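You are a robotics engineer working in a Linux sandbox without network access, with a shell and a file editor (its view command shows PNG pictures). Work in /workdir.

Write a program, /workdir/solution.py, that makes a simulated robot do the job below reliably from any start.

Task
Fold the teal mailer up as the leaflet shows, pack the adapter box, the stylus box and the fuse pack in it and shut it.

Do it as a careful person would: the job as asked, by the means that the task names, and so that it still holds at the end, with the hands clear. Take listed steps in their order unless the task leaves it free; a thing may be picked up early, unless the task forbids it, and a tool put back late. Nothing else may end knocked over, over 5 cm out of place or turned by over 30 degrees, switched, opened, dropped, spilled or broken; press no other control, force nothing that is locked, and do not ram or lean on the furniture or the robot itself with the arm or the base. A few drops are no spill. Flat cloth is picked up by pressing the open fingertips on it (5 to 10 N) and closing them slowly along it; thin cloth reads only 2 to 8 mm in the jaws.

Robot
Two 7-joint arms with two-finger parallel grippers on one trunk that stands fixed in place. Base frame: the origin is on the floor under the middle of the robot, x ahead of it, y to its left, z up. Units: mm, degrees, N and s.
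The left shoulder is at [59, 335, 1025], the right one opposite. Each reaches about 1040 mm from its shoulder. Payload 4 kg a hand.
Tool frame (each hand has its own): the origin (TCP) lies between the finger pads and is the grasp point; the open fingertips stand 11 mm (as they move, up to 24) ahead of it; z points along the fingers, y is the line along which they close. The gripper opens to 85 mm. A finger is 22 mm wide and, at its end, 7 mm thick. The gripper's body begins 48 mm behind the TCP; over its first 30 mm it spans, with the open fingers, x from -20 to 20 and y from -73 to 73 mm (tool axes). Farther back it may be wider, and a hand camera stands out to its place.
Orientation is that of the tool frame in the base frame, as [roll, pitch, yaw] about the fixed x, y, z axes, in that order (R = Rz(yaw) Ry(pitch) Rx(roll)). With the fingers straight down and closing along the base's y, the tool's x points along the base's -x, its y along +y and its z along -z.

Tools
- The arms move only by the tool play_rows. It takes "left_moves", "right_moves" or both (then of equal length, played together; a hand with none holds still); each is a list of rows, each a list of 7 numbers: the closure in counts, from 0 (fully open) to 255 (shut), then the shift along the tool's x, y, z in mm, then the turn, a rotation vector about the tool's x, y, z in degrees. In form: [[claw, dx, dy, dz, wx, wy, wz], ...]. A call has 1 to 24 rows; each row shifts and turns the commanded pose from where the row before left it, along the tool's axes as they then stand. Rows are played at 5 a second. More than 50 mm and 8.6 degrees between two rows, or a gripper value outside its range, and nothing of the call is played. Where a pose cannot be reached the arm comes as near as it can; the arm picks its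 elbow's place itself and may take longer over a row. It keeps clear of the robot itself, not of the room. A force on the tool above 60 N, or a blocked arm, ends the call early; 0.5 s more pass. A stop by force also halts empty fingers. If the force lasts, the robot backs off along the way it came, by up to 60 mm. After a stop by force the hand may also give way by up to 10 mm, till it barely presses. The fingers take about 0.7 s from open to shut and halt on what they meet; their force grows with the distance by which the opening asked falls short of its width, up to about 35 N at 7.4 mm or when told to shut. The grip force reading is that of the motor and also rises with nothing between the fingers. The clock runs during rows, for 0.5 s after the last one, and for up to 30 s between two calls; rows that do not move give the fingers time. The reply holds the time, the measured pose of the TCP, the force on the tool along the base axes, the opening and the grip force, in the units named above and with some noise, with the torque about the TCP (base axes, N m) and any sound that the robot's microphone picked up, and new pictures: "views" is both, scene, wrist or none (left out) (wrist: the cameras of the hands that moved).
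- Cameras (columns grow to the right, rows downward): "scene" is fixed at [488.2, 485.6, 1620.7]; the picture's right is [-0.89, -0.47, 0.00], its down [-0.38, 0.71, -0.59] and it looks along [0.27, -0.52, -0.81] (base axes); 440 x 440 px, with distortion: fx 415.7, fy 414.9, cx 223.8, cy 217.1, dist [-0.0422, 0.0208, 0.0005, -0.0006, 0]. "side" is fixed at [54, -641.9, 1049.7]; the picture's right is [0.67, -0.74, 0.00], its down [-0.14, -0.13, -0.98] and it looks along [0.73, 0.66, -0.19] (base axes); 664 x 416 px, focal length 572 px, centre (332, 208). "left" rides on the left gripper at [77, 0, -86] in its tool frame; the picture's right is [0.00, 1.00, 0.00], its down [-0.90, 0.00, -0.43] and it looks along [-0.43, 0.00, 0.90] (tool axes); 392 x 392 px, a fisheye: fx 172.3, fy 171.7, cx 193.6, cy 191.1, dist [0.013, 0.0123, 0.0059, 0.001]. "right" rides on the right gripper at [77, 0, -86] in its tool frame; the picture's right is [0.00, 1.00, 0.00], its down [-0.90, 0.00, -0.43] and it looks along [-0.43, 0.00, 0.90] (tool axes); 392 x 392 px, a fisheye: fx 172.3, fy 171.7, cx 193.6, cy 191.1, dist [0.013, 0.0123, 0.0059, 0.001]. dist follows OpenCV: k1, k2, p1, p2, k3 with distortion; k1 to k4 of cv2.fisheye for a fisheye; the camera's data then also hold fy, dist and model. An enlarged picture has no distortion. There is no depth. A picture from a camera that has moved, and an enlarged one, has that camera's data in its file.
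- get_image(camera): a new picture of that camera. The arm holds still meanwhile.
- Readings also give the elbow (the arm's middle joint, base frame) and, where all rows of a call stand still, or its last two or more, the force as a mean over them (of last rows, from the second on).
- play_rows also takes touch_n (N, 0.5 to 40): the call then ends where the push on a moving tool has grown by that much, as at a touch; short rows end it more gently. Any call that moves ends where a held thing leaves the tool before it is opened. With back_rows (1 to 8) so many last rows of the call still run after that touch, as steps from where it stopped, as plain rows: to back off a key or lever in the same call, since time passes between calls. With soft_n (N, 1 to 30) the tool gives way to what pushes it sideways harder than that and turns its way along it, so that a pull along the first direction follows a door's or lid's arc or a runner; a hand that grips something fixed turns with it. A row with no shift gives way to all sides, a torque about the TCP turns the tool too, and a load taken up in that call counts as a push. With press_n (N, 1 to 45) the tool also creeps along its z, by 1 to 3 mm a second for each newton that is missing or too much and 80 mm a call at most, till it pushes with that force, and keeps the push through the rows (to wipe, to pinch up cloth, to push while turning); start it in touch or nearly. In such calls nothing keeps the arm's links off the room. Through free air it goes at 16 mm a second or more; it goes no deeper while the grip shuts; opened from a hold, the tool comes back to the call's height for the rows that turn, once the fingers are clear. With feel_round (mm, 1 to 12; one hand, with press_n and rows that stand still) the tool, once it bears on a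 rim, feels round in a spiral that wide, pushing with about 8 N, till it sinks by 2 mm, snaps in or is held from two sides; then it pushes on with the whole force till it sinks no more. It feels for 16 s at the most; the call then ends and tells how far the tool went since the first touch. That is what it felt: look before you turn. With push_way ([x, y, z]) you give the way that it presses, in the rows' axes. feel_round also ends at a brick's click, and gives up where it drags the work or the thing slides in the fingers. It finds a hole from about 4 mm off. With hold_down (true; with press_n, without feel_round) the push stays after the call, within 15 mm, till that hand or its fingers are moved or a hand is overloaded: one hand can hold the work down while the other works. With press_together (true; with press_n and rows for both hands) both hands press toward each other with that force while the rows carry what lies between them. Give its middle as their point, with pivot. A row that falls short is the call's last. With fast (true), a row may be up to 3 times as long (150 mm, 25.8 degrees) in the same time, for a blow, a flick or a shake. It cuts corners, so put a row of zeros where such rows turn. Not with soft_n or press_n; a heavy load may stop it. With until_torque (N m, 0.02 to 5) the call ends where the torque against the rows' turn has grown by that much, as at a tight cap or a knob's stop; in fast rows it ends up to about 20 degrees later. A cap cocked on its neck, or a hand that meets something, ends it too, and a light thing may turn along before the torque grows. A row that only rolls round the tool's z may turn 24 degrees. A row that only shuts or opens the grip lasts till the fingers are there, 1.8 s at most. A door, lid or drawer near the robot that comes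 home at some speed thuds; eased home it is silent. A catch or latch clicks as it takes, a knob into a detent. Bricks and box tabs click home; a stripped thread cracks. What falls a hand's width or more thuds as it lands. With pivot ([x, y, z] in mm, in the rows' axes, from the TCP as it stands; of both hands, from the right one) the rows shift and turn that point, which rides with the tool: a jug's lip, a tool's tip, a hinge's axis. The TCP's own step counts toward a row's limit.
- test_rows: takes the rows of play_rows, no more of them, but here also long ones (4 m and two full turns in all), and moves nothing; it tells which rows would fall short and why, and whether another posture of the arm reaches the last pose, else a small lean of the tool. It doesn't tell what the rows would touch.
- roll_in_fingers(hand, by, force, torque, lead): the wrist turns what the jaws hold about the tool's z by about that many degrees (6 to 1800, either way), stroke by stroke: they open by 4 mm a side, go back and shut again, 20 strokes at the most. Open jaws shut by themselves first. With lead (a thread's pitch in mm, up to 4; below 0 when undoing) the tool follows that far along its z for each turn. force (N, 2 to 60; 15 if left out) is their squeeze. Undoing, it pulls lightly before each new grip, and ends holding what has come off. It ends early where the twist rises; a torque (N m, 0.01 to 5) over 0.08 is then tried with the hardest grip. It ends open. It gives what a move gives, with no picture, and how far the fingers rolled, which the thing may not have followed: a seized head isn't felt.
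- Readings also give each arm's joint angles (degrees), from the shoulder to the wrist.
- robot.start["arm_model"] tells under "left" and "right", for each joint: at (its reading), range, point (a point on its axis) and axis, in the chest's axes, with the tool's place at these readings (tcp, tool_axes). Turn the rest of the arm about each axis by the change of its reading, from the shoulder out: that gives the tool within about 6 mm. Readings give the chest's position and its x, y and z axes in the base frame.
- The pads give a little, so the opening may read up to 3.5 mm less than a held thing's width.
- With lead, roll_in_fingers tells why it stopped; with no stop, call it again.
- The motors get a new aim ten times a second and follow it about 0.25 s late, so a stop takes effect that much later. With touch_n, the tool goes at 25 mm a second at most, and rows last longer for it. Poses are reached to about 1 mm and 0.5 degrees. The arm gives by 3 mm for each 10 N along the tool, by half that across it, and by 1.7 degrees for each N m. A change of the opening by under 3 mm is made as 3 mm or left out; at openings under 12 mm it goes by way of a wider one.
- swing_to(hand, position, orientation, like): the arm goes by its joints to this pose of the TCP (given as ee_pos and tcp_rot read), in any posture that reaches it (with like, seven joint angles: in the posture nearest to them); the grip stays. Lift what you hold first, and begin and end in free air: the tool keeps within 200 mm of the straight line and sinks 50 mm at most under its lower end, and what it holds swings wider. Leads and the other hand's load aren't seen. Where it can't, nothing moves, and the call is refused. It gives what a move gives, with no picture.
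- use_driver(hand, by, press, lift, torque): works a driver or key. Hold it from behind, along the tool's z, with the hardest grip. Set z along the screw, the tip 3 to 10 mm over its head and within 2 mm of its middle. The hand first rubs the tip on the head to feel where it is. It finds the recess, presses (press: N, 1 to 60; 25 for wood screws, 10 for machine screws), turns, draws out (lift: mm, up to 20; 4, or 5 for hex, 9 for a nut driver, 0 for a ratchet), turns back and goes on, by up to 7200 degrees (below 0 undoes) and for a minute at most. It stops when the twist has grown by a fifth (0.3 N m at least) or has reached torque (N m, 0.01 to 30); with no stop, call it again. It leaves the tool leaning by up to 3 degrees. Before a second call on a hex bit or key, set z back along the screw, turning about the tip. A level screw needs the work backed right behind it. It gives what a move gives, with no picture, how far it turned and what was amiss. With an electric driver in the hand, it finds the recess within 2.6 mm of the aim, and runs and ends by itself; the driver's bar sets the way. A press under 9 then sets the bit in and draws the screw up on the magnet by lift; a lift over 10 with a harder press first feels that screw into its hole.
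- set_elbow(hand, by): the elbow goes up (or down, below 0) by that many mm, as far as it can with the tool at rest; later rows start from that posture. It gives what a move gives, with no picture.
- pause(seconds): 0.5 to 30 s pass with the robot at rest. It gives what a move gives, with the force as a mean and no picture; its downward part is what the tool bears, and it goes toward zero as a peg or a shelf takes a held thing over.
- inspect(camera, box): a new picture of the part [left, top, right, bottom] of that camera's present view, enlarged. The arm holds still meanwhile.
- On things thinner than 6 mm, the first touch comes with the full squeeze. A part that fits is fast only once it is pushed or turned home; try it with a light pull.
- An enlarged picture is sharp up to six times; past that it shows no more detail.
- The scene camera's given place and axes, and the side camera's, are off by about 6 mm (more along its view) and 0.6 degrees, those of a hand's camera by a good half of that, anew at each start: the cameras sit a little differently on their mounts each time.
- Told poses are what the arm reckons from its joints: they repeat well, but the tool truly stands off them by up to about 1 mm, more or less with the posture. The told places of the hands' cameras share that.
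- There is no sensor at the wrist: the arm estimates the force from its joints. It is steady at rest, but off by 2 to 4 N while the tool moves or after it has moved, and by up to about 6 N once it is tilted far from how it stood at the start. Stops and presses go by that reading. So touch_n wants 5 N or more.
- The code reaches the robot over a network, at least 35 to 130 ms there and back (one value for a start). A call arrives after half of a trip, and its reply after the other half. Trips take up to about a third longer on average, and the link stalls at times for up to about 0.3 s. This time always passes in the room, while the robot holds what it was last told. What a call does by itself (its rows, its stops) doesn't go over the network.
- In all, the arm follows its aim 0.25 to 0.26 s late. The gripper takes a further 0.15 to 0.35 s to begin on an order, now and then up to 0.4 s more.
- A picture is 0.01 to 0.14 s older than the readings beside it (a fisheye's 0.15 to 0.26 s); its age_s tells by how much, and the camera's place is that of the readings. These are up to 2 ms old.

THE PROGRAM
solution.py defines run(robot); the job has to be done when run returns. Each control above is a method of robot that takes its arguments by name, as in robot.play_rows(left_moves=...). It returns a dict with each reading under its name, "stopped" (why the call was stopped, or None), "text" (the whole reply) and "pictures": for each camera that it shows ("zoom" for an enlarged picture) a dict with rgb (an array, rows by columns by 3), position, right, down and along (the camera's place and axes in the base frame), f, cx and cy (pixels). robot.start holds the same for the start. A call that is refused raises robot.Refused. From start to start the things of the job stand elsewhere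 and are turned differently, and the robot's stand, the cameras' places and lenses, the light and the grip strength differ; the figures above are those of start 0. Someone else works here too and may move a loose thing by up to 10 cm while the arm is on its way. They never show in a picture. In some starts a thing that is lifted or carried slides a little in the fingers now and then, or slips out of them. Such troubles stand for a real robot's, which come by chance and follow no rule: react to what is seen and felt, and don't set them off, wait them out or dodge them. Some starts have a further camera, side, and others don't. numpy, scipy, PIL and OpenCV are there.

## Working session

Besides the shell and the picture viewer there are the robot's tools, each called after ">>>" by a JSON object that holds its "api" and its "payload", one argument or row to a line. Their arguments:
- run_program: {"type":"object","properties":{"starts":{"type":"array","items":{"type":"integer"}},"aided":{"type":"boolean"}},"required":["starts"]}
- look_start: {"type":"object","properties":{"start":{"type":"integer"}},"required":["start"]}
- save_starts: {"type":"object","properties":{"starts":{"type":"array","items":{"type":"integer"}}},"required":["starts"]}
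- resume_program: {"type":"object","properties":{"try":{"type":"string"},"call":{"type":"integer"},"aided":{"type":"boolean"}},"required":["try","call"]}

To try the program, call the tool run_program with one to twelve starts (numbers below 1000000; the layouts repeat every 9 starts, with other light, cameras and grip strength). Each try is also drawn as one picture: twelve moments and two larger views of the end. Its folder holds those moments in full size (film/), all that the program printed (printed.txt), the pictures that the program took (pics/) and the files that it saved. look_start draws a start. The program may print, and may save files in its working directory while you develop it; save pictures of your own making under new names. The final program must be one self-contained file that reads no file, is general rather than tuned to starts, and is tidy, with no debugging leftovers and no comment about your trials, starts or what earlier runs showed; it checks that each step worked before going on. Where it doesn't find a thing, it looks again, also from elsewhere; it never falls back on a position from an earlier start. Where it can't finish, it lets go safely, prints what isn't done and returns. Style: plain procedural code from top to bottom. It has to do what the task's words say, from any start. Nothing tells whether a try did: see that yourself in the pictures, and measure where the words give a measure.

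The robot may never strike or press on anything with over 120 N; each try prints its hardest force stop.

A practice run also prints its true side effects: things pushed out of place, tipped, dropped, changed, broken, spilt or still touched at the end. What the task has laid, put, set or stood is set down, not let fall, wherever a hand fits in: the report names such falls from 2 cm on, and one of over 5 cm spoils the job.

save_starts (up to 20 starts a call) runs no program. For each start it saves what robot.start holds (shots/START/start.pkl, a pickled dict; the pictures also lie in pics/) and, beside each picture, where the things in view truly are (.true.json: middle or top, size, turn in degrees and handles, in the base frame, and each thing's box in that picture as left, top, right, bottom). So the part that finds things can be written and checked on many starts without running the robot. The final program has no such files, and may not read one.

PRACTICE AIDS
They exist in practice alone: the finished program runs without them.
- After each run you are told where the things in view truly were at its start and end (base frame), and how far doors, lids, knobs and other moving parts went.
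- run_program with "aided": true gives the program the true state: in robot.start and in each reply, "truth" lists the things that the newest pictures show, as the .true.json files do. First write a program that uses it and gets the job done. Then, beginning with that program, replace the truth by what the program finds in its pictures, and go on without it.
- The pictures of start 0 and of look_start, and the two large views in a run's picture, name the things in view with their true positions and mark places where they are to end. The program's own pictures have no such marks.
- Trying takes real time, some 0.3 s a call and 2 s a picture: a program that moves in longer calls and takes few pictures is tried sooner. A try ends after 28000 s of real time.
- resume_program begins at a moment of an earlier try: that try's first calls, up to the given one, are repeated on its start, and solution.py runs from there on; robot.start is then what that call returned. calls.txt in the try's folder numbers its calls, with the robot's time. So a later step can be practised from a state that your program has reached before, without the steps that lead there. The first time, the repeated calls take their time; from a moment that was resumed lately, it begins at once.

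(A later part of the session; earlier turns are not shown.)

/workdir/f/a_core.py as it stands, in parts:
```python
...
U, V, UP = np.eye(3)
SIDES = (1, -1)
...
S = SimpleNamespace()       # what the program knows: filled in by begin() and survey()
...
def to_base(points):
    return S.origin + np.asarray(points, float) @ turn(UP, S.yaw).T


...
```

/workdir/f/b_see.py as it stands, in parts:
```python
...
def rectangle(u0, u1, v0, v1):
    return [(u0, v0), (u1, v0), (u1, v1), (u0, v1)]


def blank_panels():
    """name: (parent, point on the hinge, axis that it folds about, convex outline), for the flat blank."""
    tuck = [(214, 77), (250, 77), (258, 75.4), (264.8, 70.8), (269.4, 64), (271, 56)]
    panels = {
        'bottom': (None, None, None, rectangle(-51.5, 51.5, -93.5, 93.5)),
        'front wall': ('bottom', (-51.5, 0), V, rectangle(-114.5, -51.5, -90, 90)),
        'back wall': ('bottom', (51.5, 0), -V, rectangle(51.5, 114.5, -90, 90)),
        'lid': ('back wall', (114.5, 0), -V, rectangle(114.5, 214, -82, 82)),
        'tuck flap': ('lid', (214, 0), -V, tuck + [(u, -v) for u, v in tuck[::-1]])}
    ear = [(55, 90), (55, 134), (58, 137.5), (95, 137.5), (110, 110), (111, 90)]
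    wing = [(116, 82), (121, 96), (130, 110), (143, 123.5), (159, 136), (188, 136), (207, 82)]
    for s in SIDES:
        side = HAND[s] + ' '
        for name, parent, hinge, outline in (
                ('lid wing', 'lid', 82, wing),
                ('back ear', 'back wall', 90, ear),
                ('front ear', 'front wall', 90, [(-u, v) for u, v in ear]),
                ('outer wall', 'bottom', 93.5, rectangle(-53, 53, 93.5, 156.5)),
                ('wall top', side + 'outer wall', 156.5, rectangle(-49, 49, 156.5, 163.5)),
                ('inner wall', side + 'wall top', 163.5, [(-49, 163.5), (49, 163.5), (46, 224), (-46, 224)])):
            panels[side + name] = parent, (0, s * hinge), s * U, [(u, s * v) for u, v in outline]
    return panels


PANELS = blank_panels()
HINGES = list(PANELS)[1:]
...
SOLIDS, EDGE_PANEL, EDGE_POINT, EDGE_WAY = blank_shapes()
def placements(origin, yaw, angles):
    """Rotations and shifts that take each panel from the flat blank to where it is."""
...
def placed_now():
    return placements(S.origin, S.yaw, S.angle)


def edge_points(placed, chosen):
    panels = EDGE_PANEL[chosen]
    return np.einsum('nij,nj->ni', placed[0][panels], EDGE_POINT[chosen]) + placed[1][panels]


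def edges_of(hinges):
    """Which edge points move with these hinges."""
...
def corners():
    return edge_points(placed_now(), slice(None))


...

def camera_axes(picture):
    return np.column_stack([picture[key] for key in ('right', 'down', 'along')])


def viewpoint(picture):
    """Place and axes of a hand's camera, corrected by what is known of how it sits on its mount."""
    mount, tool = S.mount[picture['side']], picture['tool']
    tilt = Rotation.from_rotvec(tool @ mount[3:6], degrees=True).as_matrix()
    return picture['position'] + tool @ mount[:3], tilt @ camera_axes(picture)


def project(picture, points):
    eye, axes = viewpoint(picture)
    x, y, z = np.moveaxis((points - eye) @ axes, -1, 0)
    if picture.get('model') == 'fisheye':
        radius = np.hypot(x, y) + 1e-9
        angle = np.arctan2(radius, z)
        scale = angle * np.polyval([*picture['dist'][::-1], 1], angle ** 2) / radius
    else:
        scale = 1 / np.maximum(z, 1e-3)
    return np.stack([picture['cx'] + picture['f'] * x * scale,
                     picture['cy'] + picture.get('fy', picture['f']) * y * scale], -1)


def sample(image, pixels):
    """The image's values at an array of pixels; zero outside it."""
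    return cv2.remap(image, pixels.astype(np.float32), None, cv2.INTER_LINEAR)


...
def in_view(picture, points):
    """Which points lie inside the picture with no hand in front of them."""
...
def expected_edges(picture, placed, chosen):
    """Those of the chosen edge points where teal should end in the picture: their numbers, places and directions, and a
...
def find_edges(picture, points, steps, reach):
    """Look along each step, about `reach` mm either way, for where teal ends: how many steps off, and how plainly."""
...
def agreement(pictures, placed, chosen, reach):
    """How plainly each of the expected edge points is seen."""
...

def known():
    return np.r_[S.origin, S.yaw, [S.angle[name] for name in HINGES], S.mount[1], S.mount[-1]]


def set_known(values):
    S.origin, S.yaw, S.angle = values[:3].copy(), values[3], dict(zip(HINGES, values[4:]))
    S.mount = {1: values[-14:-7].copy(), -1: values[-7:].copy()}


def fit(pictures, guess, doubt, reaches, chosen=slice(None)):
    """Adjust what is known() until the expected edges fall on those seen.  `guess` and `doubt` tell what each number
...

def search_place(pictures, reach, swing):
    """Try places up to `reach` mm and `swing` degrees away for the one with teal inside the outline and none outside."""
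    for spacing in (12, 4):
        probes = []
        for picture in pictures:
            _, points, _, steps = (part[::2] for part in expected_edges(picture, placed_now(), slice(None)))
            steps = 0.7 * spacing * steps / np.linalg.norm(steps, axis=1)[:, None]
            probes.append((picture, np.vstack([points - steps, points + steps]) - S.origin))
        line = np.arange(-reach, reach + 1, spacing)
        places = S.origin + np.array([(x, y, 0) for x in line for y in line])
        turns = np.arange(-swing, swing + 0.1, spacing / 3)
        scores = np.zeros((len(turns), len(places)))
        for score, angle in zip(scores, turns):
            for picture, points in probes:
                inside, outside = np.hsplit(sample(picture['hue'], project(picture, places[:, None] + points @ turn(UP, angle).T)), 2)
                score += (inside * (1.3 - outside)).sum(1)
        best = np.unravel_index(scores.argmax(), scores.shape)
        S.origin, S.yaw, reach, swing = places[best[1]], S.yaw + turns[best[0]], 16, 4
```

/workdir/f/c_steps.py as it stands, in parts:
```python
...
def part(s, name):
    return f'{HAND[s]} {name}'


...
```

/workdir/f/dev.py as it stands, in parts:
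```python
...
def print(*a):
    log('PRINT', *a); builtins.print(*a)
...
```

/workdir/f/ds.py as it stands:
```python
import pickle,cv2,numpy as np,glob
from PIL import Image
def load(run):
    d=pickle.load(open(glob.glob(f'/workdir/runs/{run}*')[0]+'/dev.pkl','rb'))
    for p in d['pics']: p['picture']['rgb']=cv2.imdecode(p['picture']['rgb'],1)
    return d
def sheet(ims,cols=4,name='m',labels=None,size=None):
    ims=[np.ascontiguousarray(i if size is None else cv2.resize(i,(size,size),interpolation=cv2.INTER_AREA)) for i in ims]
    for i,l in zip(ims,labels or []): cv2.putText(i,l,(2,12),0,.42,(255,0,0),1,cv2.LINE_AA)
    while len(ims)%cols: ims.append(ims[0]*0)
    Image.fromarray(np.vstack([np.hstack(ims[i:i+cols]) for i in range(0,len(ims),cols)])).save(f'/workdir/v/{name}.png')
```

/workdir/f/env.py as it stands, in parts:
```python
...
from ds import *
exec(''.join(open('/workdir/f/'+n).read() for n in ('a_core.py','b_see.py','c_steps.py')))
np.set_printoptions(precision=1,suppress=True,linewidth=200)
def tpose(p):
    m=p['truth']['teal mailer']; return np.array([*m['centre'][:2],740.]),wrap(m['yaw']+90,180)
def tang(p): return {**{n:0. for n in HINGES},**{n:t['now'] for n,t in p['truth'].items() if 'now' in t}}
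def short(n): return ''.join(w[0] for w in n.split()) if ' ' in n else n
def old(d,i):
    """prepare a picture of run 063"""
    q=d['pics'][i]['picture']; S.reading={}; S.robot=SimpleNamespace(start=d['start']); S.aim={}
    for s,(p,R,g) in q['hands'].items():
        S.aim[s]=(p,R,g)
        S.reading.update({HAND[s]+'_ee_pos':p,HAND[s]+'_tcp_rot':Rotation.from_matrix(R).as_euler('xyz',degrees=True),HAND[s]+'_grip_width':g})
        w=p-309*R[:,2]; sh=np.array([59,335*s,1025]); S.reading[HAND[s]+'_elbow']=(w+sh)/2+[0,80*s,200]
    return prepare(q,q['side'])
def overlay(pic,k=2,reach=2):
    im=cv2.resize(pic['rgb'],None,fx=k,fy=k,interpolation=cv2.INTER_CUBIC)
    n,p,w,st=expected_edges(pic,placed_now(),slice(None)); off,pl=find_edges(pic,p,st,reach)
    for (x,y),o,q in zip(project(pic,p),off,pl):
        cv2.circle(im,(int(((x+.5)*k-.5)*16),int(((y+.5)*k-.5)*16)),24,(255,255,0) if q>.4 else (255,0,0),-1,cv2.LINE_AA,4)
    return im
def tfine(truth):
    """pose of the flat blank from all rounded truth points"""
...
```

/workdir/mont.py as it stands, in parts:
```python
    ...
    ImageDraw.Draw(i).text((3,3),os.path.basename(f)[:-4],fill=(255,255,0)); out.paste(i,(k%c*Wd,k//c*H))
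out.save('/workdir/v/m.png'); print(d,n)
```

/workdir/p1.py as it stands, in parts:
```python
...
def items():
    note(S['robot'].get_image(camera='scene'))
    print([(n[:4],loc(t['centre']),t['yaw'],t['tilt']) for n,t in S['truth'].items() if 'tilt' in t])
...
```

```bash
cd /workdir/f; cat > /tmp/t3.py <<'E'
exec(open('/workdir/f/env.py').read())
MS=[3,3,3,.35,.35,.35,1]
K=4
uu,vv=np.meshgrid(np.arange(-125,285,1/K),np.arange(0,238,1/K))
acc=0;wt=0; res={}
for run in ('063_start4','063_start6','063_start0'):
    d=load(run); S.mount={s:np.zeros(7) for s in SIDES}; S.angle={n:0. for n in HINGES}
    T=tfine(d['pics'][1]['truth'])
    pics=[old(d,i) for i in range(12)]
    S.origin,S.yaw=T[0].copy(),T[1]
    fit(pics,known(),np.r_[50,50,5,20,np.zeros(16),MS,MS],(10,5,3,2,2)); K0=known()
    for p in pics:
        if p.get('model'): continue
        set_known(K0); fit([p],K0,np.r_[50,50,50,20,np.zeros(30)],(2,2))
        n,pt,w,st=expected_edges(p,placed_now(),slice(None)); off,pl=find_edges(p,pt,st,4)
        for a,o,q,s_ in zip(n,off,pl,st):
            if q>.4: res.setdefault((EDGE_PANEL[a],*np.round(EDGE_POINT[a][:2],0)),[]).append(o*np.linalg.norm(s_))
        if p['f']<200: continue
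        for s in SIDES:
            P=to_base(np.stack([uu,s*vv,0*uu+3],-1)); px=project(p,P)
            ok=cv2.resize(in_view(p,P[::8,::8].reshape(-1,3)).reshape(P[::8,::8].shape[:2]).astype(np.float32),uu.shape[::-1])
            t=sample(p['teal'],px); acc=acc+ok*t/np.percentile(t,80); wt=wt+ok
im=np.clip(acc/np.maximum(wt,1e-3),0,1); im=np.dstack([255-im*200]*3).astype(np.uint8)
for name,pan in PANELS.items():
    o=(np.array(pan[3])-[-125,0])*K
    cv2.polylines(im,[np.round(o*16).astype(np.int32)],True,(255,0,0),1,cv2.LINE_AA,4)
for u in range(-120,285,20): cv2.putText(im,str(u),((u+125)*K-10,940),0,.4,(0,0,255)); cv2.line(im,((u+125)*K,920),((u+125)*K,928),(0,0,255))
for v in range(0,238,20): cv2.putText(im,str(v),(0,v*K+4),0,.4,(0,0,255))
Image.fromarray(im).save('/workdir/v/m.png')
N=list(PANELS); out={}
for (k,u,v),r in res.items():
    nm=N[k].replace('left ','').replace('right ','')
    out.setdefault(nm,{}).setdefault((u,abs(v)),[]).extend(r)
for nm,dd in out.items(): print(nm,' '.join(f'({u:.0f},{v:.0f}){np.median(r):+.1f}' for (u,v),r in dd.items() if len(r)>3))
E
python3 /tmp/t3.py
```

```text
front wall (-111,90)+0.4 (-114,87)-0.0 (-114,80)-0.1 (-114,73)-0.2 (-114,66)-0.2 (-114,59)-0.2 (-114,52)-0.2 (-114,45)-0.2 (-114,38)-0.2 (-114,31)-0.2 (-114,24)-0.2 (-114,17)-0.3 (-114,10)-1.6 (-55,90)-0.3
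back wall (111,90)+0.1 (55,90)-0.4
lid (210,82)-0.1 (214,78)+0.1
tuck flap (271,4)-0.2 (271,10)-0.3 (271,18)-0.2 (271,24)-0.2 (271,32)-0.2 (271,38)-0.2 (271,46)-0.2 (271,52)-0.2 (270,60)-0.3 (267,67)-0.3 (261,73)-0.3 (254,76)-0.1 (246,77)+0.0 (239,77)+0.1 (232,77)+0.1 (225,77)+0.1 (218,77)+0.2
lid wing (120,92)-0.2 (123,100)+0.6 (128,106)+0.7 (132,112)+0.5 (136,117)+0.5 (141,121)+0.2 (146,126)+0.0 (151,130)-0.0 (156,134)-0.4 (163,136)-0.4 (170,136)-0.2 (177,136)-0.3 (184,136)-0.4 (189,133)+0.0 (192,126)+0.2 (194,119)+0.3 (196,112)+0.3 (199,106)+0.3 (201,99)+0.3 (203,92)+0.3 (206,85)+0.4 (117,86)-1.6
back ear (56,136)-1.6 (62,138)-0.4 (69,138)-0.3 (76,138)-0.3 (84,138)-0.3 (91,138)-0.3 (97,134)+0.7 (101,127)+1.1 (104,120)+1.3 (108,113)+1.3 (110,107)+0.7 (110,100)+0.7 (111,93)+0.7 (55,94)-0.8
front ear (-56,136)-1.3 (-62,138)-0.3 (-69,138)-0.3 (-76,138)-0.3 (-84,138)-0.3 (-91,138)-0.3 (-97,134)+1.0 (-101,127)+1.4 (-104,120)+1.6 (-108,113)+1.9 (-110,107)+1.2 (-110,100)+1.4 (-111,93)+1.6 (-55,94)-0.7
outer wall (53,139)-0.5 (53,146)-0.3 (53,153)-0.5 (49,156)+0.1 (-49,156)+0.1 (-53,153)-0.3 (-53,146)-0.3 (-53,139)-0.6
wall top (49,160)-0.4 (-49,160)-0.4
inner wall (49,167)-0.5 (48,174)-0.5 (48,180)-0.5 (48,187)-0.4 (48,194)-0.5 (47,200)-0.4 (47,207)-0.4 (46,214)-0.4 (46,221)-0.5 (42,224)-0.2 (35,224)-0.1 (28,224)-0.1 (21,224)-0.1 (14,224)-0.1 (7,224)+0.9 (0,224)+0.9 (-7,224)+0.8 (-14,224)-0.1 (-21,224)-0.1 (-28,224)-0.1 (-35,224)-0.1 (-42,224)-0.1 (-46,221)-0.4 (-46,214)-0.4 (-47,207)-0.4 (-47,200)-0.5 (-48,194)-0.5 (-48,187)-0.5 (-48,180)-0.5 (-48,174)-0.5 (-49,167)-0.6
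```

View /workdir/v/m.png

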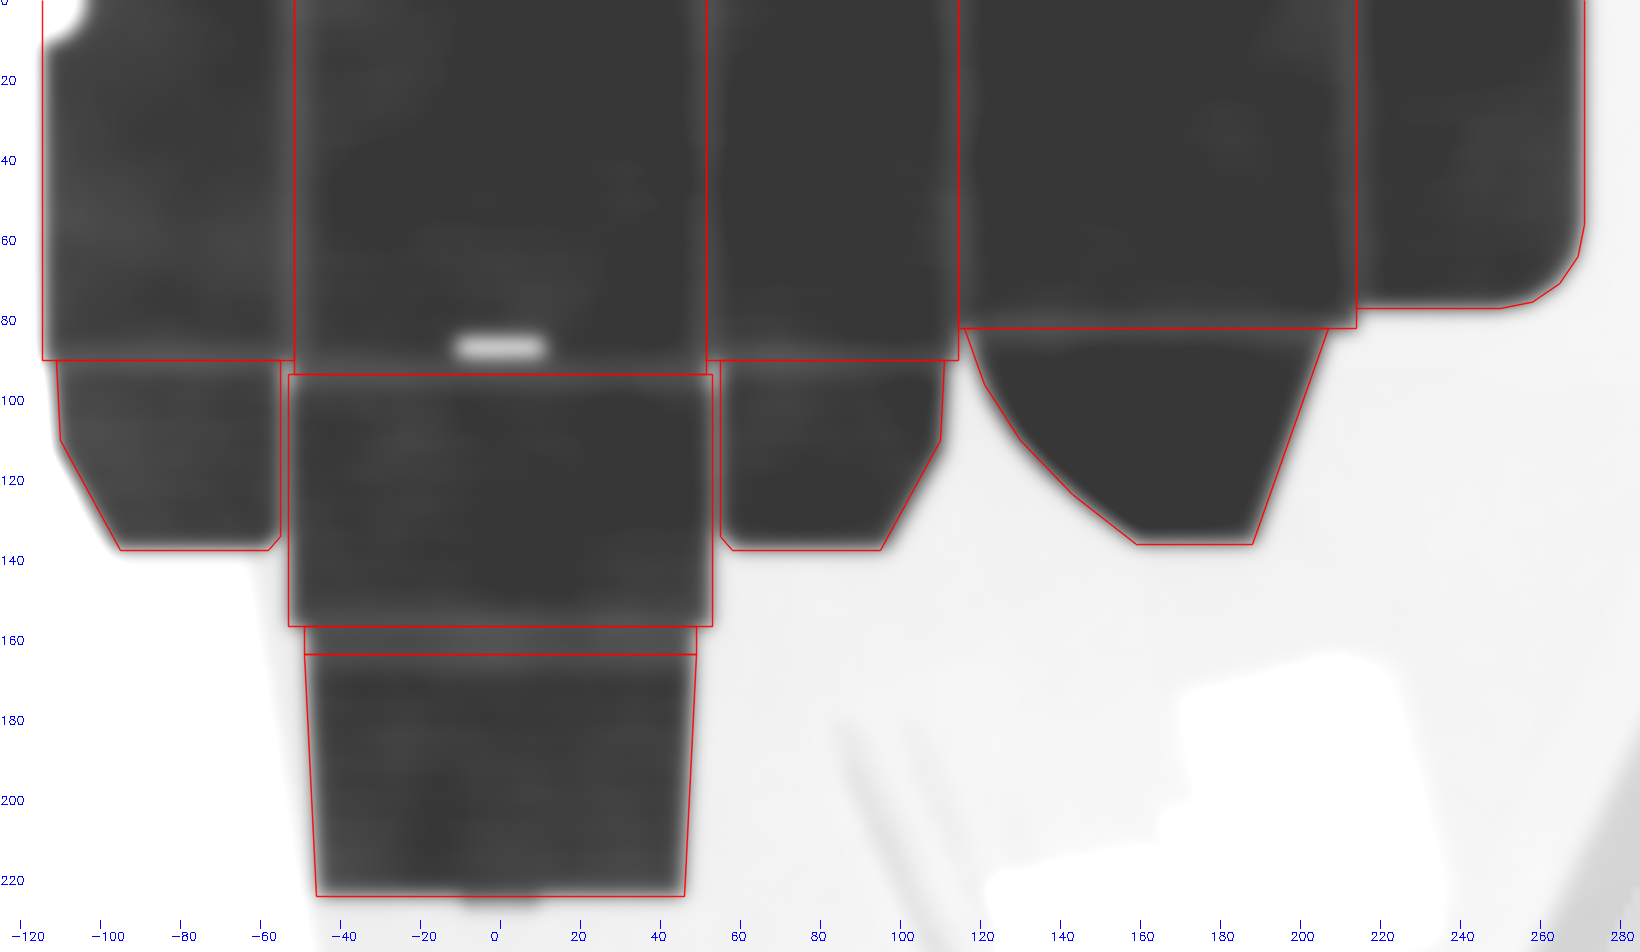

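```bash
cd /workdir/f; python3 - <<'E'
s=open('b_see.py').read()
s=s.replace("ear = [(55, 90), (55, 134), (58, 137.5), (95, 137.5), (110, 110), (111, 90)]","ear = [(55.5, 90), (55.5, 133), (59, 137.3), (96, 137.3), (111.4, 111), (112.3, 90)]")
s=s.replace("wing = [(116, 82), (121, 96), (130, 110), (143, 123.5), (159, 136), (188, 136), (207, 82)]","wing = [(118, 82), (120, 94), (128, 108.5), (141, 122), (159, 135.8), (188.4, 135.8), (207.4, 82)]")
s=s.replace("rectangle(-53, 53, 93.5, 156.5)","rectangle(-52.7, 52.7, 93.5, 156.5)").replace("rectangle(-49, 49, 156.5, 163.5)","rectangle(-48.7, 48.7, 156.5, 163.5)").replace("[(-49, 163.5), (49, 163.5), (46, 224), (-46, 224)]","[(-48.7, 163.5), (48.7, 163.5), (45.7, 224), (-45.7, 224)]")
s=s.replace("""    mount, tool = S.mount[picture['side']], picture['tool']
""","""    mount, tool = S.mount[picture['side']] + picture.get('stray', 0), picture['tool']
""")
s=s.replace("""    return np.stack([picture['cx'] + picture['f'] * x * scale,
                     picture['cy'] + picture.get('fy', picture['f']) * y * scale], -1)""","""    return np.stack([picture['cx'] + picture['f'] * x * scale,
                     picture['cy'] + picture.get('fy', picture['f']) * y * scale], -1) - 0.5""")
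a=s.index('def known():'); b=s.index('def search_place')
s=s[:a]+'''def known(pictures):
    return np.r_[S.origin, S.yaw, [S.angle[name] for name in HINGES], S.mount[1], S.mount[-1],
                 np.ravel([picture.get('stray', np.zeros(7)) for picture in pictures])]


def set_known(pictures, values):
    S.origin, S.yaw, S.angle = values[:3].copy(), values[3], dict(zip(HINGES, values[4:]))
    S.mount[1], S.mount[-1], *strays = values[4 + len(HINGES):].reshape(-1, 7).copy()
    for picture, stray in zip(pictures, strays):
        picture['stray'] = stray


def fit(pictures, doubt, reaches, chosen=slice(None)):
    """Adjust what is known() until the expected edges fall on those seen.  `doubt` tells how far each number may be
    off; those with no doubt stay as they are."""
    guess, values = known(pictures), known(pictures)
    free = np.flatnonzero(doubt)

    def misfit(numbers, seen):
        values[free] = numbers
        set_known(pictures, values)
        placed, errors = placed_now(), []
        for picture, edges, pixels, normals, weights in seen:
            off = ((project(picture, edge_points(placed, edges)) - pixels) * normals).sum(1) + S.mount[picture['side']][6]
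            errors.append(weights * np.sign(off) * np.sqrt(np.log1p((off / tolerance) ** 2)) * tolerance)
        return np.concatenate([*errors, (values - guess)[free] / doubt[free]])

    for reach in reaches:
        seen, tolerance = [], 0.35 * reach
        for picture in pictures:
            edges, points, ways, steps = expected_edges(picture, placed_now(), chosen)
            offsets, plain = find_edges(picture, points, steps, reach)
            points = points + offsets[:, None] * steps
            pixels = project(picture, points)
            normals = (project(picture, points + ways) - pixels) @ [[0, 1], [-1, 0]]
            normals *= np.sign(((project(picture, points + steps) - pixels) * normals).sum(1))[:, None]
            seen.append((picture, edges, pixels, normals / np.linalg.norm(normals, axis=1)[:, None], 0.6 * np.sqrt(plain)))
        misfit(least_squares(misfit, values[free], args=(seen,), max_nfev=5, x_scale='jac').x, seen)


'''+s[b:]
open('b_see.py','w').write(s)
E
cat > /tmp/t2.py <<'E'
exec(open('/workdir/f/env.py').read())
for run in ('063_start4','063_start6','063_start0'):
    d=load(run); S.mount={s:np.zeros(7) for s in SIDES}; S.angle={n:0. for n in HINGES}
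    T=tfine(d['pics'][1]['truth']); print(run,T[:2])
    for idx,ms,mr,ss,sr in (([1,3,5,7,10,11],2.5,.2,.5,.08),([1,3,5,7,10,11],2.5,.2,.5,.16),([1,3,5,7,10,11],2.5,.2,.5,.04),([1,3,5,7,10,11],2.5,.2,1,.02),([1,3,10,11],2.5,.2,.5,.08),([5,7,10,11],2.5,.2,.5,.08),([10,11],2.5,.2,.5,.08)):
        pics=[old(d,i) for i in idx]
        S.mount={s:np.zeros(7) for s in SIDES}; S.origin,S.yaw=T[0]+[3,3,0],T[1]+1
        MS=[ms,ms,ms*1.5,mr,mr,mr,1]; SS=[ss]*3+[sr]*3+[0]
        t=time.time(); fit(pics,np.r_[50,50,10,20,np.zeros(16),MS,MS,SS*len(pics)],(10,5,3,2))
        print('  ',len(idx),ss,sr,(S.origin-T[0]).round(2),round(S.yaw-T[1],2),np.round(S.mount[1]*[1,1,1,10,10,10,1],1),np.round(S.mount[-1]*[1,1,1,10,10,10,1],1),np.round([agreement([p],placed_now(),slice(None),1.5).mean()*100 for p in pics]),round(time.time()-t,1))
        if sr==.08 and len(idx)==6:
            for p in pics: print('        ',p['stray'][:6]*[1,1,1,10,10,10])
E
python3 /tmp/t2.py
```

```text
063_start4 (array([611.9,  42.2, 740. ]), np.float64(9.745026474637523))
   6 0.5 0.08 [-0.6  0.3 -1.9] -0.39 [ 0.6 -0.5 -0.6 -0.8 -1.9  2.6 -0.3] [ 4.1 -1.7 -0.6 -3.3 -1.6 -0.3 -0.1] [83. 91. 92. 88. 86. 87.] 2.1
         [ 0.3 -0.1 -0.1  0.4  0.3  0.3]
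         [-0.  -0.1 -0.1  0.  -0.2  0. ]
         [-0.1 -0.1 -0.2 -0.  -0.2  0.4]
         [ 0.2 -0.4  0.1  0.3  0.3  0.2]
         [-0.   0.4 -0.  -0.9 -0.3 -0.3]
         [-0.1  0.2  0.3 -0.5 -0.4 -0.2]
   6 0.5 0.16 [-0.4  0.2 -2.6] -0.37 [ 0.6 -0.6  0.2 -0.7 -1.8  2.1 -0.3] [ 3.7 -1.8  0.3 -3.  -1.4 -0.5 -0.1] [83. 91. 92. 88. 86. 87.] 2.7
   6 0.5 0.04 [-0.7  0.4 -1.3] -0.41 [ 0.7 -0.5 -1.1 -0.9 -2.   2.9 -0.3] [ 4.4 -1.6 -1.2 -3.3 -1.8 -0.2 -0.1] [83. 91. 92. 88. 86. 87.] 2.0
   6 1 0.02 [-0.6  0.2 -2.1] -0.33 [ 0.4 -0.3 -0.4 -0.5 -2.   2.2 -0.3] [ 3.9 -1.5 -0.4 -3.1 -1.8 -0.8 -0.1] [84. 91. 93. 89. 86. 87.] 2.4
   4 0.5 0.08 [ 0.6  0.7 -2.9] -0.23 [ 0.2 -0.6  0.4  0.1 -2.2  1.1 -0.3] [ 2.9  0.3  0.5 -2.7 -1.3 -1.8 -0.2] [84. 90. 86. 87.] 1.8
   4 0.5 0.08 [-1.1 -0.1 -3.6] -0.36 [-1.  -0.2  1.1 -1.3 -1.5  2.1 -0.3] [ 2.8 -1.4  0.6 -3.  -1.3 -0.4 -0. ] [92. 88. 86. 87.] 1.6
   2 0.5 0.08 [-0.6 -1.5 -3.7] -0.2 [ 0.4  0.3  1.8 -0.3 -1.2  0.6 -0.2] [ 1.   0.3 -0.6 -1.7 -1.1 -1.6  0. ] [86. 87.] 0.6
063_start6 (array([ 623.8, -120.6,  740. ]), np.float64(22.483226562069262))
   6 0.5 0.08 [-1.2 -0.1 -2. ] -0.27 [-0.2 -1.3 -6.2  0.7 -1.9  1.5 -0. ] [ 0.8 -1.7  3.9 -0.4 -1.1  2.2 -0. ] [95. 88. 98. 87. 90. 88.] 2.4
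         [ 0.3 -0.4 -0.2  0.9  0.5  0.4]
         [-0.2  0.2 -0.  -0.2 -0.3  0.3]
         [-0.2 -0.1 -0.   0.  -0.5  0.3]
         [ 0.2 -0.4  0.1  0.5  0.2  0.1]
         [ 0.   0.1 -0.  -0.4 -0.1 -0. ]
         [-0.1  0.4  0.1 -0.7 -0.3 -0.4]
   6 0.5 0.16 [-1.2 -0.2 -2.1] -0.23 [ 0.  -1.6 -5.8  0.5 -1.9  1.  -0. ] [ 0.8 -1.7  4.1 -0.3 -1.   1.6 -0. ] [95. 88. 98. 87. 90. 89.] 2.2
   6 0.5 0.04 [-1.2 -0.1 -1.9] -0.28 [-0.3 -1.  -6.5  1.  -1.7  1.8  0. ] [ 0.9 -1.8  3.6 -0.5 -1.1  2.4  0. ] [94. 88. 98. 87. 90. 88.] 2.1
   6 1 0.02 [-1.  -0.1 -2.1] -0.21 [-0.4 -1.2 -6.   1.  -1.8  1.1 -0. ] [ 0.7 -1.6  3.9 -0.4 -1.1  1.7 -0. ] [95. 88. 98. 87. 90. 88.] 2.3
   4 0.5 0.08 [ 0.   0.4 -2.9] -0.12 [-0.7 -1.8 -5.5  1.1 -1.8  0.1  0. ] [ 0.   0.   4.7 -0.1 -0.9  0.9 -0. ] [95. 88. 90. 88.] 1.4
   4 0.5 0.08 [-1.4 -0.6 -2.5] -0.24 [-1.1 -0.4 -4.8  0.4 -1.7  1.1 -0.1] [ 0.6 -2.   4.1 -0.6 -1.2  1.6 -0. ] [98. 87. 90. 88.] 1.3
   2 0.5 0.08 [-0.8 -2.5 -2.5] -0.09 [ 0.5 -0.7 -4.1  0.8 -1.1 -0.4 -0. ] [-1.2 -0.7  2.8  0.  -1.2  0.6  0. ] [90. 89.] 1.0
063_start0 (array([615. ,  55.6, 740. ]), np.float64(-9.46267824464915))
   6 0.5 0.08 [-1.6  0.1  0.5] -0.08 [-1.2  1.4  2.3  1.2  0.1  2.2 -0. ] [ 0.1  2.7  3.4 -3.   0.6  4.4 -0. ] [88. 89. 92. 93. 87. 84.] 2.5
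         [ 0.3 -0.2 -0.   0.5  0.3  0.3]
         [-0.3  0.2 -0.  -0.5 -0.5  0.4]
         [-0.5  0.1 -0.2 -0.1 -0.8  0.1]
         [ 0.1 -0.4 -0.1  0.8  0.2  0.5]
         [ 0.2  0.3  0.2 -0.7  0.5 -0.1]
         [ 0.2  0.1  0.2 -0.1  0.5 -0.1]
   6 0.5 0.16 [-1.6  0.1  1.6] -0.02 [-1.   1.4  1.5  1.2  0.1  1.4 -0. ] [ 0.2  2.5  3.  -2.8  0.7  3.4 -0.1] [88. 88. 92. 93. 87. 84.] 2.2
   6 0.5 0.04 [-1.5  0.2 -0.2] -0.12 [-1.5  1.3  2.8  1.2  0.2  2.7  0. ] [ 0.1  3.   3.7 -3.   0.5  5.  -0. ] [88. 88. 92. 92. 87. 84.] 2.2
   6 1 0.02 [-1.8  0.1  1. ] 0.01 [-1.   1.5  1.8  1.5  0.1  1.4 -0. ] [ 0.4  2.7  2.9 -2.9  0.5  3.9 -0.1] [88. 88. 92. 93. 87. 84.] 2.5
   4 0.5 0.08 [-2.6 -0.2  1. ] 0.14 [ 0.7  2.2  2.1  1.7 -0.1  0.   0. ] [-0.2  2.6  3.4 -2.9  0.8  2.2 -0.1] [88. 88. 87. 84.] 1.3
   4 0.5 0.08 [-1.4  0.2  1.6] 0.05 [-1.5  1.3  1.5  1.1  0.5  0.9 -0. ] [ 1.5  2.7  2.5 -2.5  0.6  3.   0. ] [92. 92. 87. 84.] 1.4
   2 0.5 0.08 [-2.6 -0.6  2.6] 0.22 [ 1.   2.5  1.1  1.4  0.4 -0.7  0. ] [ 0.8  2.5  1.6 -2.3  0.8  1.2 -0. ] [87. 84.] 0.7
```

```bash
cd /workdir/f; python3 - <<'E'
s=open('b_see.py').read()
a=s.index('def fit('); b=s.index('    def misfit')
s=s[:a]+'''def fit(pictures, reaches, shift, hinges=(), calibrate=False, chosen=slice(None)):
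    """Adjust the mailer's place (off by about `shift` mm) and the angles in `hinges` ({name: how far off}) until the
    expected edges fall on those seen.  Calibrating also adjusts the table's height and the cameras."""
    doubt = np.r_[shift, shift, 10 * calibrate, shift / 3, [dict(hinges).get(name, 0) for name in HINGES],
                  calibrate * np.r_[MOUNT_DOUBT * 2, STRAY_DOUBT * len(pictures)]]
    guess, values, free = known(pictures), known(pictures), np.flatnonzero(doubt)

'''+s[b:]
s=s.replace("def camera_axes(picture):","""MOUNT_DOUBT = [2.5, 2.5, 3.5, 0.2, 0.2, 0.2, 1]     # a camera's shift and tilt on its mount; pixels that teal bleeds by
STRAY_DOUBT = [0.7, 0.7, 0.7, 0.08, 0.08, 0.08, 0]  # the same for the arm's error in one posture


def camera_axes(picture):""")
s+='''

def search_hinges(pictures, hinges):
    """Try each of the hinges through its range, parents first, and keep the angles whose edges are seen best."""
    def score(angles, chosen):
        return (agreement(pictures, placements(S.origin, S.yaw, angles), chosen, 2.5) - 0.3).sum()

    hinges = [name for name in HINGES if name in hinges]
    results = []
    for angles in dict(S.angle), {**S.angle, **dict.fromkeys(hinges, 90)}:
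        for k, name in [*enumerate(hinges), *enumerate(hinges, len(hinges))]:
            chosen = edges_of([name]) & ~edges_of([later for later in hinges[k + 1:] if later != name])
            _, hinge, axis, _ = PANELS[name]
            lever = np.abs((EDGE_POINT[chosen] - [*hinge, 0]) @ np.cross(axis, UP)).max()
            trials = np.r_[angles[name], np.arange(-20, 125, min(8, 200 / lever))]
            angles[name] = max(trials, key=lambda angle: score({**angles, name: angle}, chosen) - abs(angle - angles[name]) / 60)
        results.append(angles)
    S.angle = max(results, key=lambda angles: score(angles, slice(None)))


def track(pictures, hinges):
    """Follow the mailer from where it was last seen.  Gives the share of its expected edges that are seen."""
    fit(pictures, (8, 4), 3, chosen=~edges_of(hinges))
    if hinges:
        search_hinges(pictures, hinges)
    loose = {name: 6 if name in hinges else 1.5 for name in HINGES if name not in S.locked}
    fit(pictures, (5, 3, 2), 3, loose)
    return np.mean(agreement(pictures, placed_now(), slice(None), 1.5) > 0.4)
'''
open('b_see.py','w').write(s)
E
cat > /tmp/t4.py <<'E'
exec(open('/workdir/f/env.py').read())
run=sys.argv[1]; show=[int(a) for a in sys.argv[2:]]
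d=load(run); S.mount={s:np.zeros(7) for s in SIDES}; S.angle={n:0. for n in HINGES}; S.locked=set()
T=tfine(d['pics'][1]['truth']); S.origin,S.yaw=T[0]+[3,3,0],T[1]+1
pics=[old(d,i) for i in (1,3,5,7,10,11)]
fit(pics,(10,5,3,2),50,calibrate=True)
for p in pics[-2:]: S.mount[p['side']]+=p['stray']
dz=739.5-S.origin[2]; S.origin[2]+=dz
for p in pics[-2:]: S.mount[p['side']][:3]+=dz*UP@p['tool']
groups=[]
for i,p in enumerate(d['pics']):
    if i<12 or p['stack'][0]!='look': continue
    if groups and d['pics'][groups[-1][-1]]['call']==p['call']-1 and groups[-1][-1]==i-1: groups[-1].append(i)
    else: groups.append([i])
ims=[];lab=[]
for g in groups:
    p=d['pics'][g[-1]]; pics=[old(d,i) for i in g]; t=time.time(); H=p['hinges']
    if p['stack'][2]=='lift_lid': S.angle[[n for n in HINGES if 'wing' in n and p['state']['angle'][n]>50][0]]=55
    keep=S.origin,S.yaw,dict(S.angle)
    q=track(pics,H); note=''
    if q<.6:
        note=f'LOST {q:.2f}'; S.origin,S.yaw,S.angle=keep; search_place(pics,120,32); q=track(pics,H)
    c,y=tpose(p); A=tang(p)
    print(g,p['stack'][2][:6],f'q{q:.2f}',(S.origin-c)[:2],f'{S.yaw-y:.1f}',' '.join(f"{short(n)}{'*'*(n in H)}={S.angle[n]:.0f}/{A[n]:.0f}" for n in HINGES if n in H or abs(S.angle[n]-A[n])>2.5),note,f'{time.time()-t:.1f}s')
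    for s in SIDES:
        h=[part(s,n) for n in ('outer wall','wall top','inner wall','back ear','front ear')]
        if h[0] not in S.locked and S.angle[h[0]]>82 and sum(S.angle[n] for n in h[:3])>258: S.locked|=set(h); S.angle.update(zip(h,(89.7,93,86.3,89.3,89.3)))
    if len(S.locked)==10: S.locked|={'front wall','back wall'}; S.angle.update({'front wall':89.6,'back wall':89.4})
    for i,pic in zip(g,pics):
        if i in show: ims.append(overlay(pic,2,1.5)); lab.append(str(i))
if ims: sheet(ims,2,labels=lab)
E
python3 /tmp/t4.py 063_start4
```

```text
[15, 16] repeat q0.88 [-0.7  0.4] -0.6   0.6s
[17, 18] repeat q0.88 [-0.4  0.1] -0.2  LOST 0.08 1.8s
[19] hold q0.87 [-0.4  0.2] -0.2   0.4s
[20] hold q0.85 [0.1 0.1] -0.3   0.4s
[21] lift_l q0.87 [-0.8 -0.2] -0.3   0.4s
[22] repeat q0.87 [-0.5  0.3] -0.4 bw*=32/31 lid*=-0/1 rlw*=28/28  5.7s
[23] repeat q0.79 [-0.1  0.5] -0.3 bw*=81/86 lid*=10/1 tf=-3/0 lbe=1/-13 rlw*=31/29 rbe=0/-12  6.6s
[24] repeat q0.81 [-0.2  0.4] -0.1 fw*=87/86 bw=81/86 lid=9/1 tf=-3/0 lbe=1/-13 lfe=1/-11 rbe=-0/-12 rfe=0/-11  1.3s
[25] hold q0.86 [-0.6  0.5] -0.0 bw=81/86 lid=9/1 tf=-3/0 lbe=1/-13 lfe=1/-11 rbe=-0/-12 rfe=0/-10  0.4s
[26] hold q0.92 [-0.2  0.6] -0.1 bw=81/86 lid=9/1 tf=-3/0 lbe=1/-13 lfe=1/-11 rbe=-0/-12 rfe=0/-10  0.3s
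[27] repeat q0.91 [-0.4  0.6] -0.0 bw*=78/83 lid=9/-1 tf=-3/0 llw=3/0 lbe=1/-13 lfe=1/-11 rbe*=87/88 rfe=0/-10  5.4s
[28] repeat q0.95 [-0.8  0.3] -0.0 fw*=87/86 bw=78/83 lid=8/-1 tf=-3/0 llw=3/0 lbe=1/-12 lfe=1/-11 rfe*=88/85  1.5s
[29] hold q0.89 [-0.7  0.5] -0.0 bw=78/83 lid=8/-1 tf=-3/0 llw=3/0 lbe=0/-12 lfe=1/-11 rlw=31/28 rfe=88/85  0.4s
[30] hold q0.89 [-0.3  0.7] 0.0 bw=78/83 lid=7/-1 llw=3/0 lbe=0/-12 lfe=1/-11 rfe=88/85  0.4s
[31] repeat q0.94 [-0.1  0.1] -0.7 bw*=81/86 lid=7/-0 llw=3/0 lbe*=91/88 lfe=1/-11 rfe=88/85  5.4s
[32] repeat q0.97 [-0.3 -0.3] -0.7 fw*=88/86 bw=81/85 lid=7/-0 llw=3/0 lbe=91/88 lfe*=88/89 rfe=88/85  1.5s
[33] hold q0.96 [-0. -0.] -0.7 bw=81/85 lid=6/-0 llw=3/0 lbe=91/88 rfe=88/85  0.3s
[34] hold q0.98 [-0.1  0.5] -0.7 bw=81/85 lid=6/-0 llw=3/0 lbe=91/88 rfe=88/85  0.3s
[35] repeat q0.99 [-0.5  0.7] -0.4 bw=81/85 lid=6/-0 llw=3/0 lbe=91/88 low*=-0/0 lwt*=0/2 liw*=26/24 rfe=88/85  3.3s
[36] repeat q0.85 [0.  0.6] -0.4 bw=82/85 lid=5/-0 llw=3/0 lbe=91/88 low*=50/83 lwt*=36/38 liw*=-1/75 rfe=88/85  3.1s
[37] repeat q0.62 [-5.7 -0.2] -0.5 bw=82/88 lid=6/-0 low*=81/90 lwt*=0/94 liw*=-4/86 rfe=88/85  2.9s
[38] hold q0.74 [-0.2 -0.1] -0.4 bw=84/88 lid=6/-0 llw=3/0 low=81/90 lwt=0/94 liw=-4/86 rfe=88/85  0.4s
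[39] hold q0.82 [ 0.3 -0.2] -0.6 bw=84/88 lid=6/-0 llw=3/0 low=81/90 lwt=0/94 liw=-4/86 rfe=88/85  0.3s
[40] repeat q0.83 [0.  0.4] -0.5 bw=84/88 lid=5/-1 llw=3/0 low=81/90 lwt=0/94 liw=-4/86 rlw*=-1/-4 rfe=88/85  0.8s
[41] repeat q0.83 [-0.1 -0.1] -0.5 bw=85/88 lid=5/-1 llw=3/0 low=81/90 lwt=0/94 liw=-4/86 rlw=-1/-4 rfe=88/85 row*=1/-0 rwt*=-5/4 riw*=30/23  3.2s
[42] repeat q0.73 [-0.9  0.4] -0.6 bw=85/89 lid=5/-1 llw=3/0 low=81/90 lwt=0/93 liw=-4/86 row*=54/84 rwt*=20/35 riw*=9/74  3.0s
[43] repeat q0.65 [-1.5  0.6] -0.6 bw=86/89 lid=4/-1 low=81/90 lwt=0/93 liw=-4/86 rbe=87/89 row*=96/90 rwt*=20/93 riw*=46/86  3.1s
[45] put_in q0.64 [-0.8  0.6] -0.6 bw=86/89 lid=4/-1 low=80/90 lwt=0/93 liw=-4/86 rbe=87/89 row=96/90 rwt=20/93 riw=46/86  0.4s
[46, 47] pack q0.67 [-0.6 -0.1] -0.6 bw=87/89 lid=3/-1 low=81/90 lwt=0/93 liw=-4/86 rbe=87/89 row=93/90 rwt=20/93 riw=46/86  0.6s
[51, 52] pack q0.69 [-0.3  0.4] -0.6 lid=2/-1 low=81/90 lwt=0/93 liw=-4/86 rbe=87/89 rwt=20/93 riw=46/86  0.6s
[56, 57] pack q0.70 [-0.3  0.4] -0.6 low=81/90 lwt=0/93 liw=-4/86 rbe=87/89 rwt=20/93 riw=46/86  0.5s
[61] put_in q0.75 [-0.4  0.8] -0.6 low=81/90 lwt=0/93 liw=-4/86 rbe=87/89 rwt=20/93 riw=46/86  0.5s
[62, 63] pack q0.70 [-0.3  0.6] -0.6 low=81/90 lwt=0/93 liw=-4/86 rbe=87/89 row=92/90 rwt=20/93 riw=46/86  0.7s
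[67] put_in q0.67 [-0.2  0.6] -0.6 low=81/90 lwt=0/93 liw=-4/86 rbe=87/89 row=92/90 rwt=20/93 riw=47/86  0.5s
[68, 69] pack q0.69 [-0.1  0.6] -0.6 low=81/90 lwt=1/93 liw=-4/86 rbe=87/89 rwt=20/93 riw=47/86  0.7s
[72] hold q0.73 [-0.4  0.7] -0.7 low=81/90 lwt=1/93 liw=-4/86 rbe=87/89 rwt=20/93 riw=47/86  0.5s
[73] hold q0.82 [0.8 0.6] -0.6 low=81/90 lwt=1/93 liw=-4/86 rbe=87/89 rwt=20/93 riw=47/86  0.5s
[74] repeat q0.81 [1. 1.] -0.5 lid*=2/1 tf*=12/70 low=80/90 lwt=0/93 liw=-4/86 rbe=87/89 rwt=20/93 riw=47/86  3.8s
[75] repeat q0.66 [0.3 0.7] -0.7 lid*=0/-1 tf=14/70 low=80/90 lwt=0/93 liw=-4/86 rlw*=86/87 rbe=87/89 rwt=20/93 riw=47/86  4.1s
[76] hold q0.56 [ 0.3 -0.5] -0.6 tf=14/70 low=81/90 lwt=0/93 liw=-4/87 rbe=87/89 row=93/90 rwt=20/93 riw=47/86 LOST 0.56 1.1s
[77] hold q0.50 [ 0.5 -0.2] -0.7 tf=14/70 low=81/90 lwt=0/93 liw=-4/87 rbe=87/89 row=92/90 rwt=21/93 riw=47/86 LOST 0.50 1.2s
[78] repeat q0.55 [ 0.3 -0.5] -0.4 lid*=-2/-1 tf=14/69 llw*=85/87 low=81/90 lwt=0/93 liw=-4/87 rbe=87/89 row=93/90 rwt=21/93 riw=48/86 LOST 0.55 8.4s
[79] hold q0.58 [ 0.2 -0.4] -0.4 tf=14/69 low=81/90 lwt=0/93 liw=-4/87 rbe=87/89 row=93/90 rwt=21/93 riw=48/86 LOST 0.58 1.3s
[80] hold q0.58 [ 0.2 -1.3] -0.4 tf=15/69 low=81/90 lwt=0/93 liw=-4/87 rbe=87/90 row=94/90 rwt=21/93 riw=48/86 LOST 0.58 1.2s
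[81] repeat q0.47 [-1.3 14.9] 0.2 lid*=17/91 tf*=65/88 llw=86/89 low=81/90 lwt=0/92 liw=-4/87 rbe=87/90 row=94/90 rwt=21/93 riw=48/86 LOST 0.54 8.0s
```

```bash
cd /workdir/f; cat >> env.py <<'E'
def calibrated(run):
    import os
    d=load(run); S.mount={s:np.zeros(7) for s in SIDES}; S.angle={n:0. for n in HINGES}; S.locked=set()
    T=tfine(d['pics'][1]['truth']); S.origin,S.yaw=T[0]+[3,3,0],T[1]+1
    pics=[old(d,i) for i in (1,3,5,7,10,11)]
    fit(pics,(10,5,3,2),50,calibrate=True)
    for p in pics[-2:]: S.mount[p['side']]+=p['stray']
    dz=739.5-S.origin[2]; S.origin[2]+=dz
    for p in pics[-2:]: S.mount[p['side']][:3]+=dz*UP@p['tool']
    return d
E
cat > /tmp/t5.py <<'E'
exec(open('/workdir/f/env.py').read())
d=calibrated(sys.argv[1]); ims=[]
for i in map(int,sys.argv[2:]):
    p=d['pics'][i]; c,S.yaw=tpose(p); S.origin=c-[.3,-.4,.5]; S.yaw-=.4; S.angle=tang(p); A=tang(p); pic=old(d,i)
    fit([pic],(3,2),3); q0=np.mean(agreement([pic],placed_now(),slice(None),1.5)>.4)
    im=overlay(pic,4,1.5); px=project(pic,corners()); m=np.clip(((px.min(0)+px.max(0))*2).astype(int)-[260,650],0,[1568-520,1568-1300]); ims.append(im[m[1]:m[1]+1300,m[0]:m[0]+520])
    fit([pic],(3,2,2),3,{n:4 for n in HINGES})
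    print(i,f'{q0:.2f} {np.mean(agreement([pic],placed_now(),slice(None),1.5)>.4):.2f}',(S.origin-c)[:2],' '.join(f"{short(n)}={S.angle[n]:.0f}/{A[n]:.0f}" for n in HINGES if abs(S.angle[n]-A[n])>1.5))
sheet(ims,len(ims))
E
python3 /tmp/t5.py 063_start4 23 37 74
```

```text
23 0.90 0.90 [0.  0.4] 
37 0.93 0.95 [ 0.3 -0.4] rlw=31/28
74 0.86 0.86 [0.3 0.6] 
```

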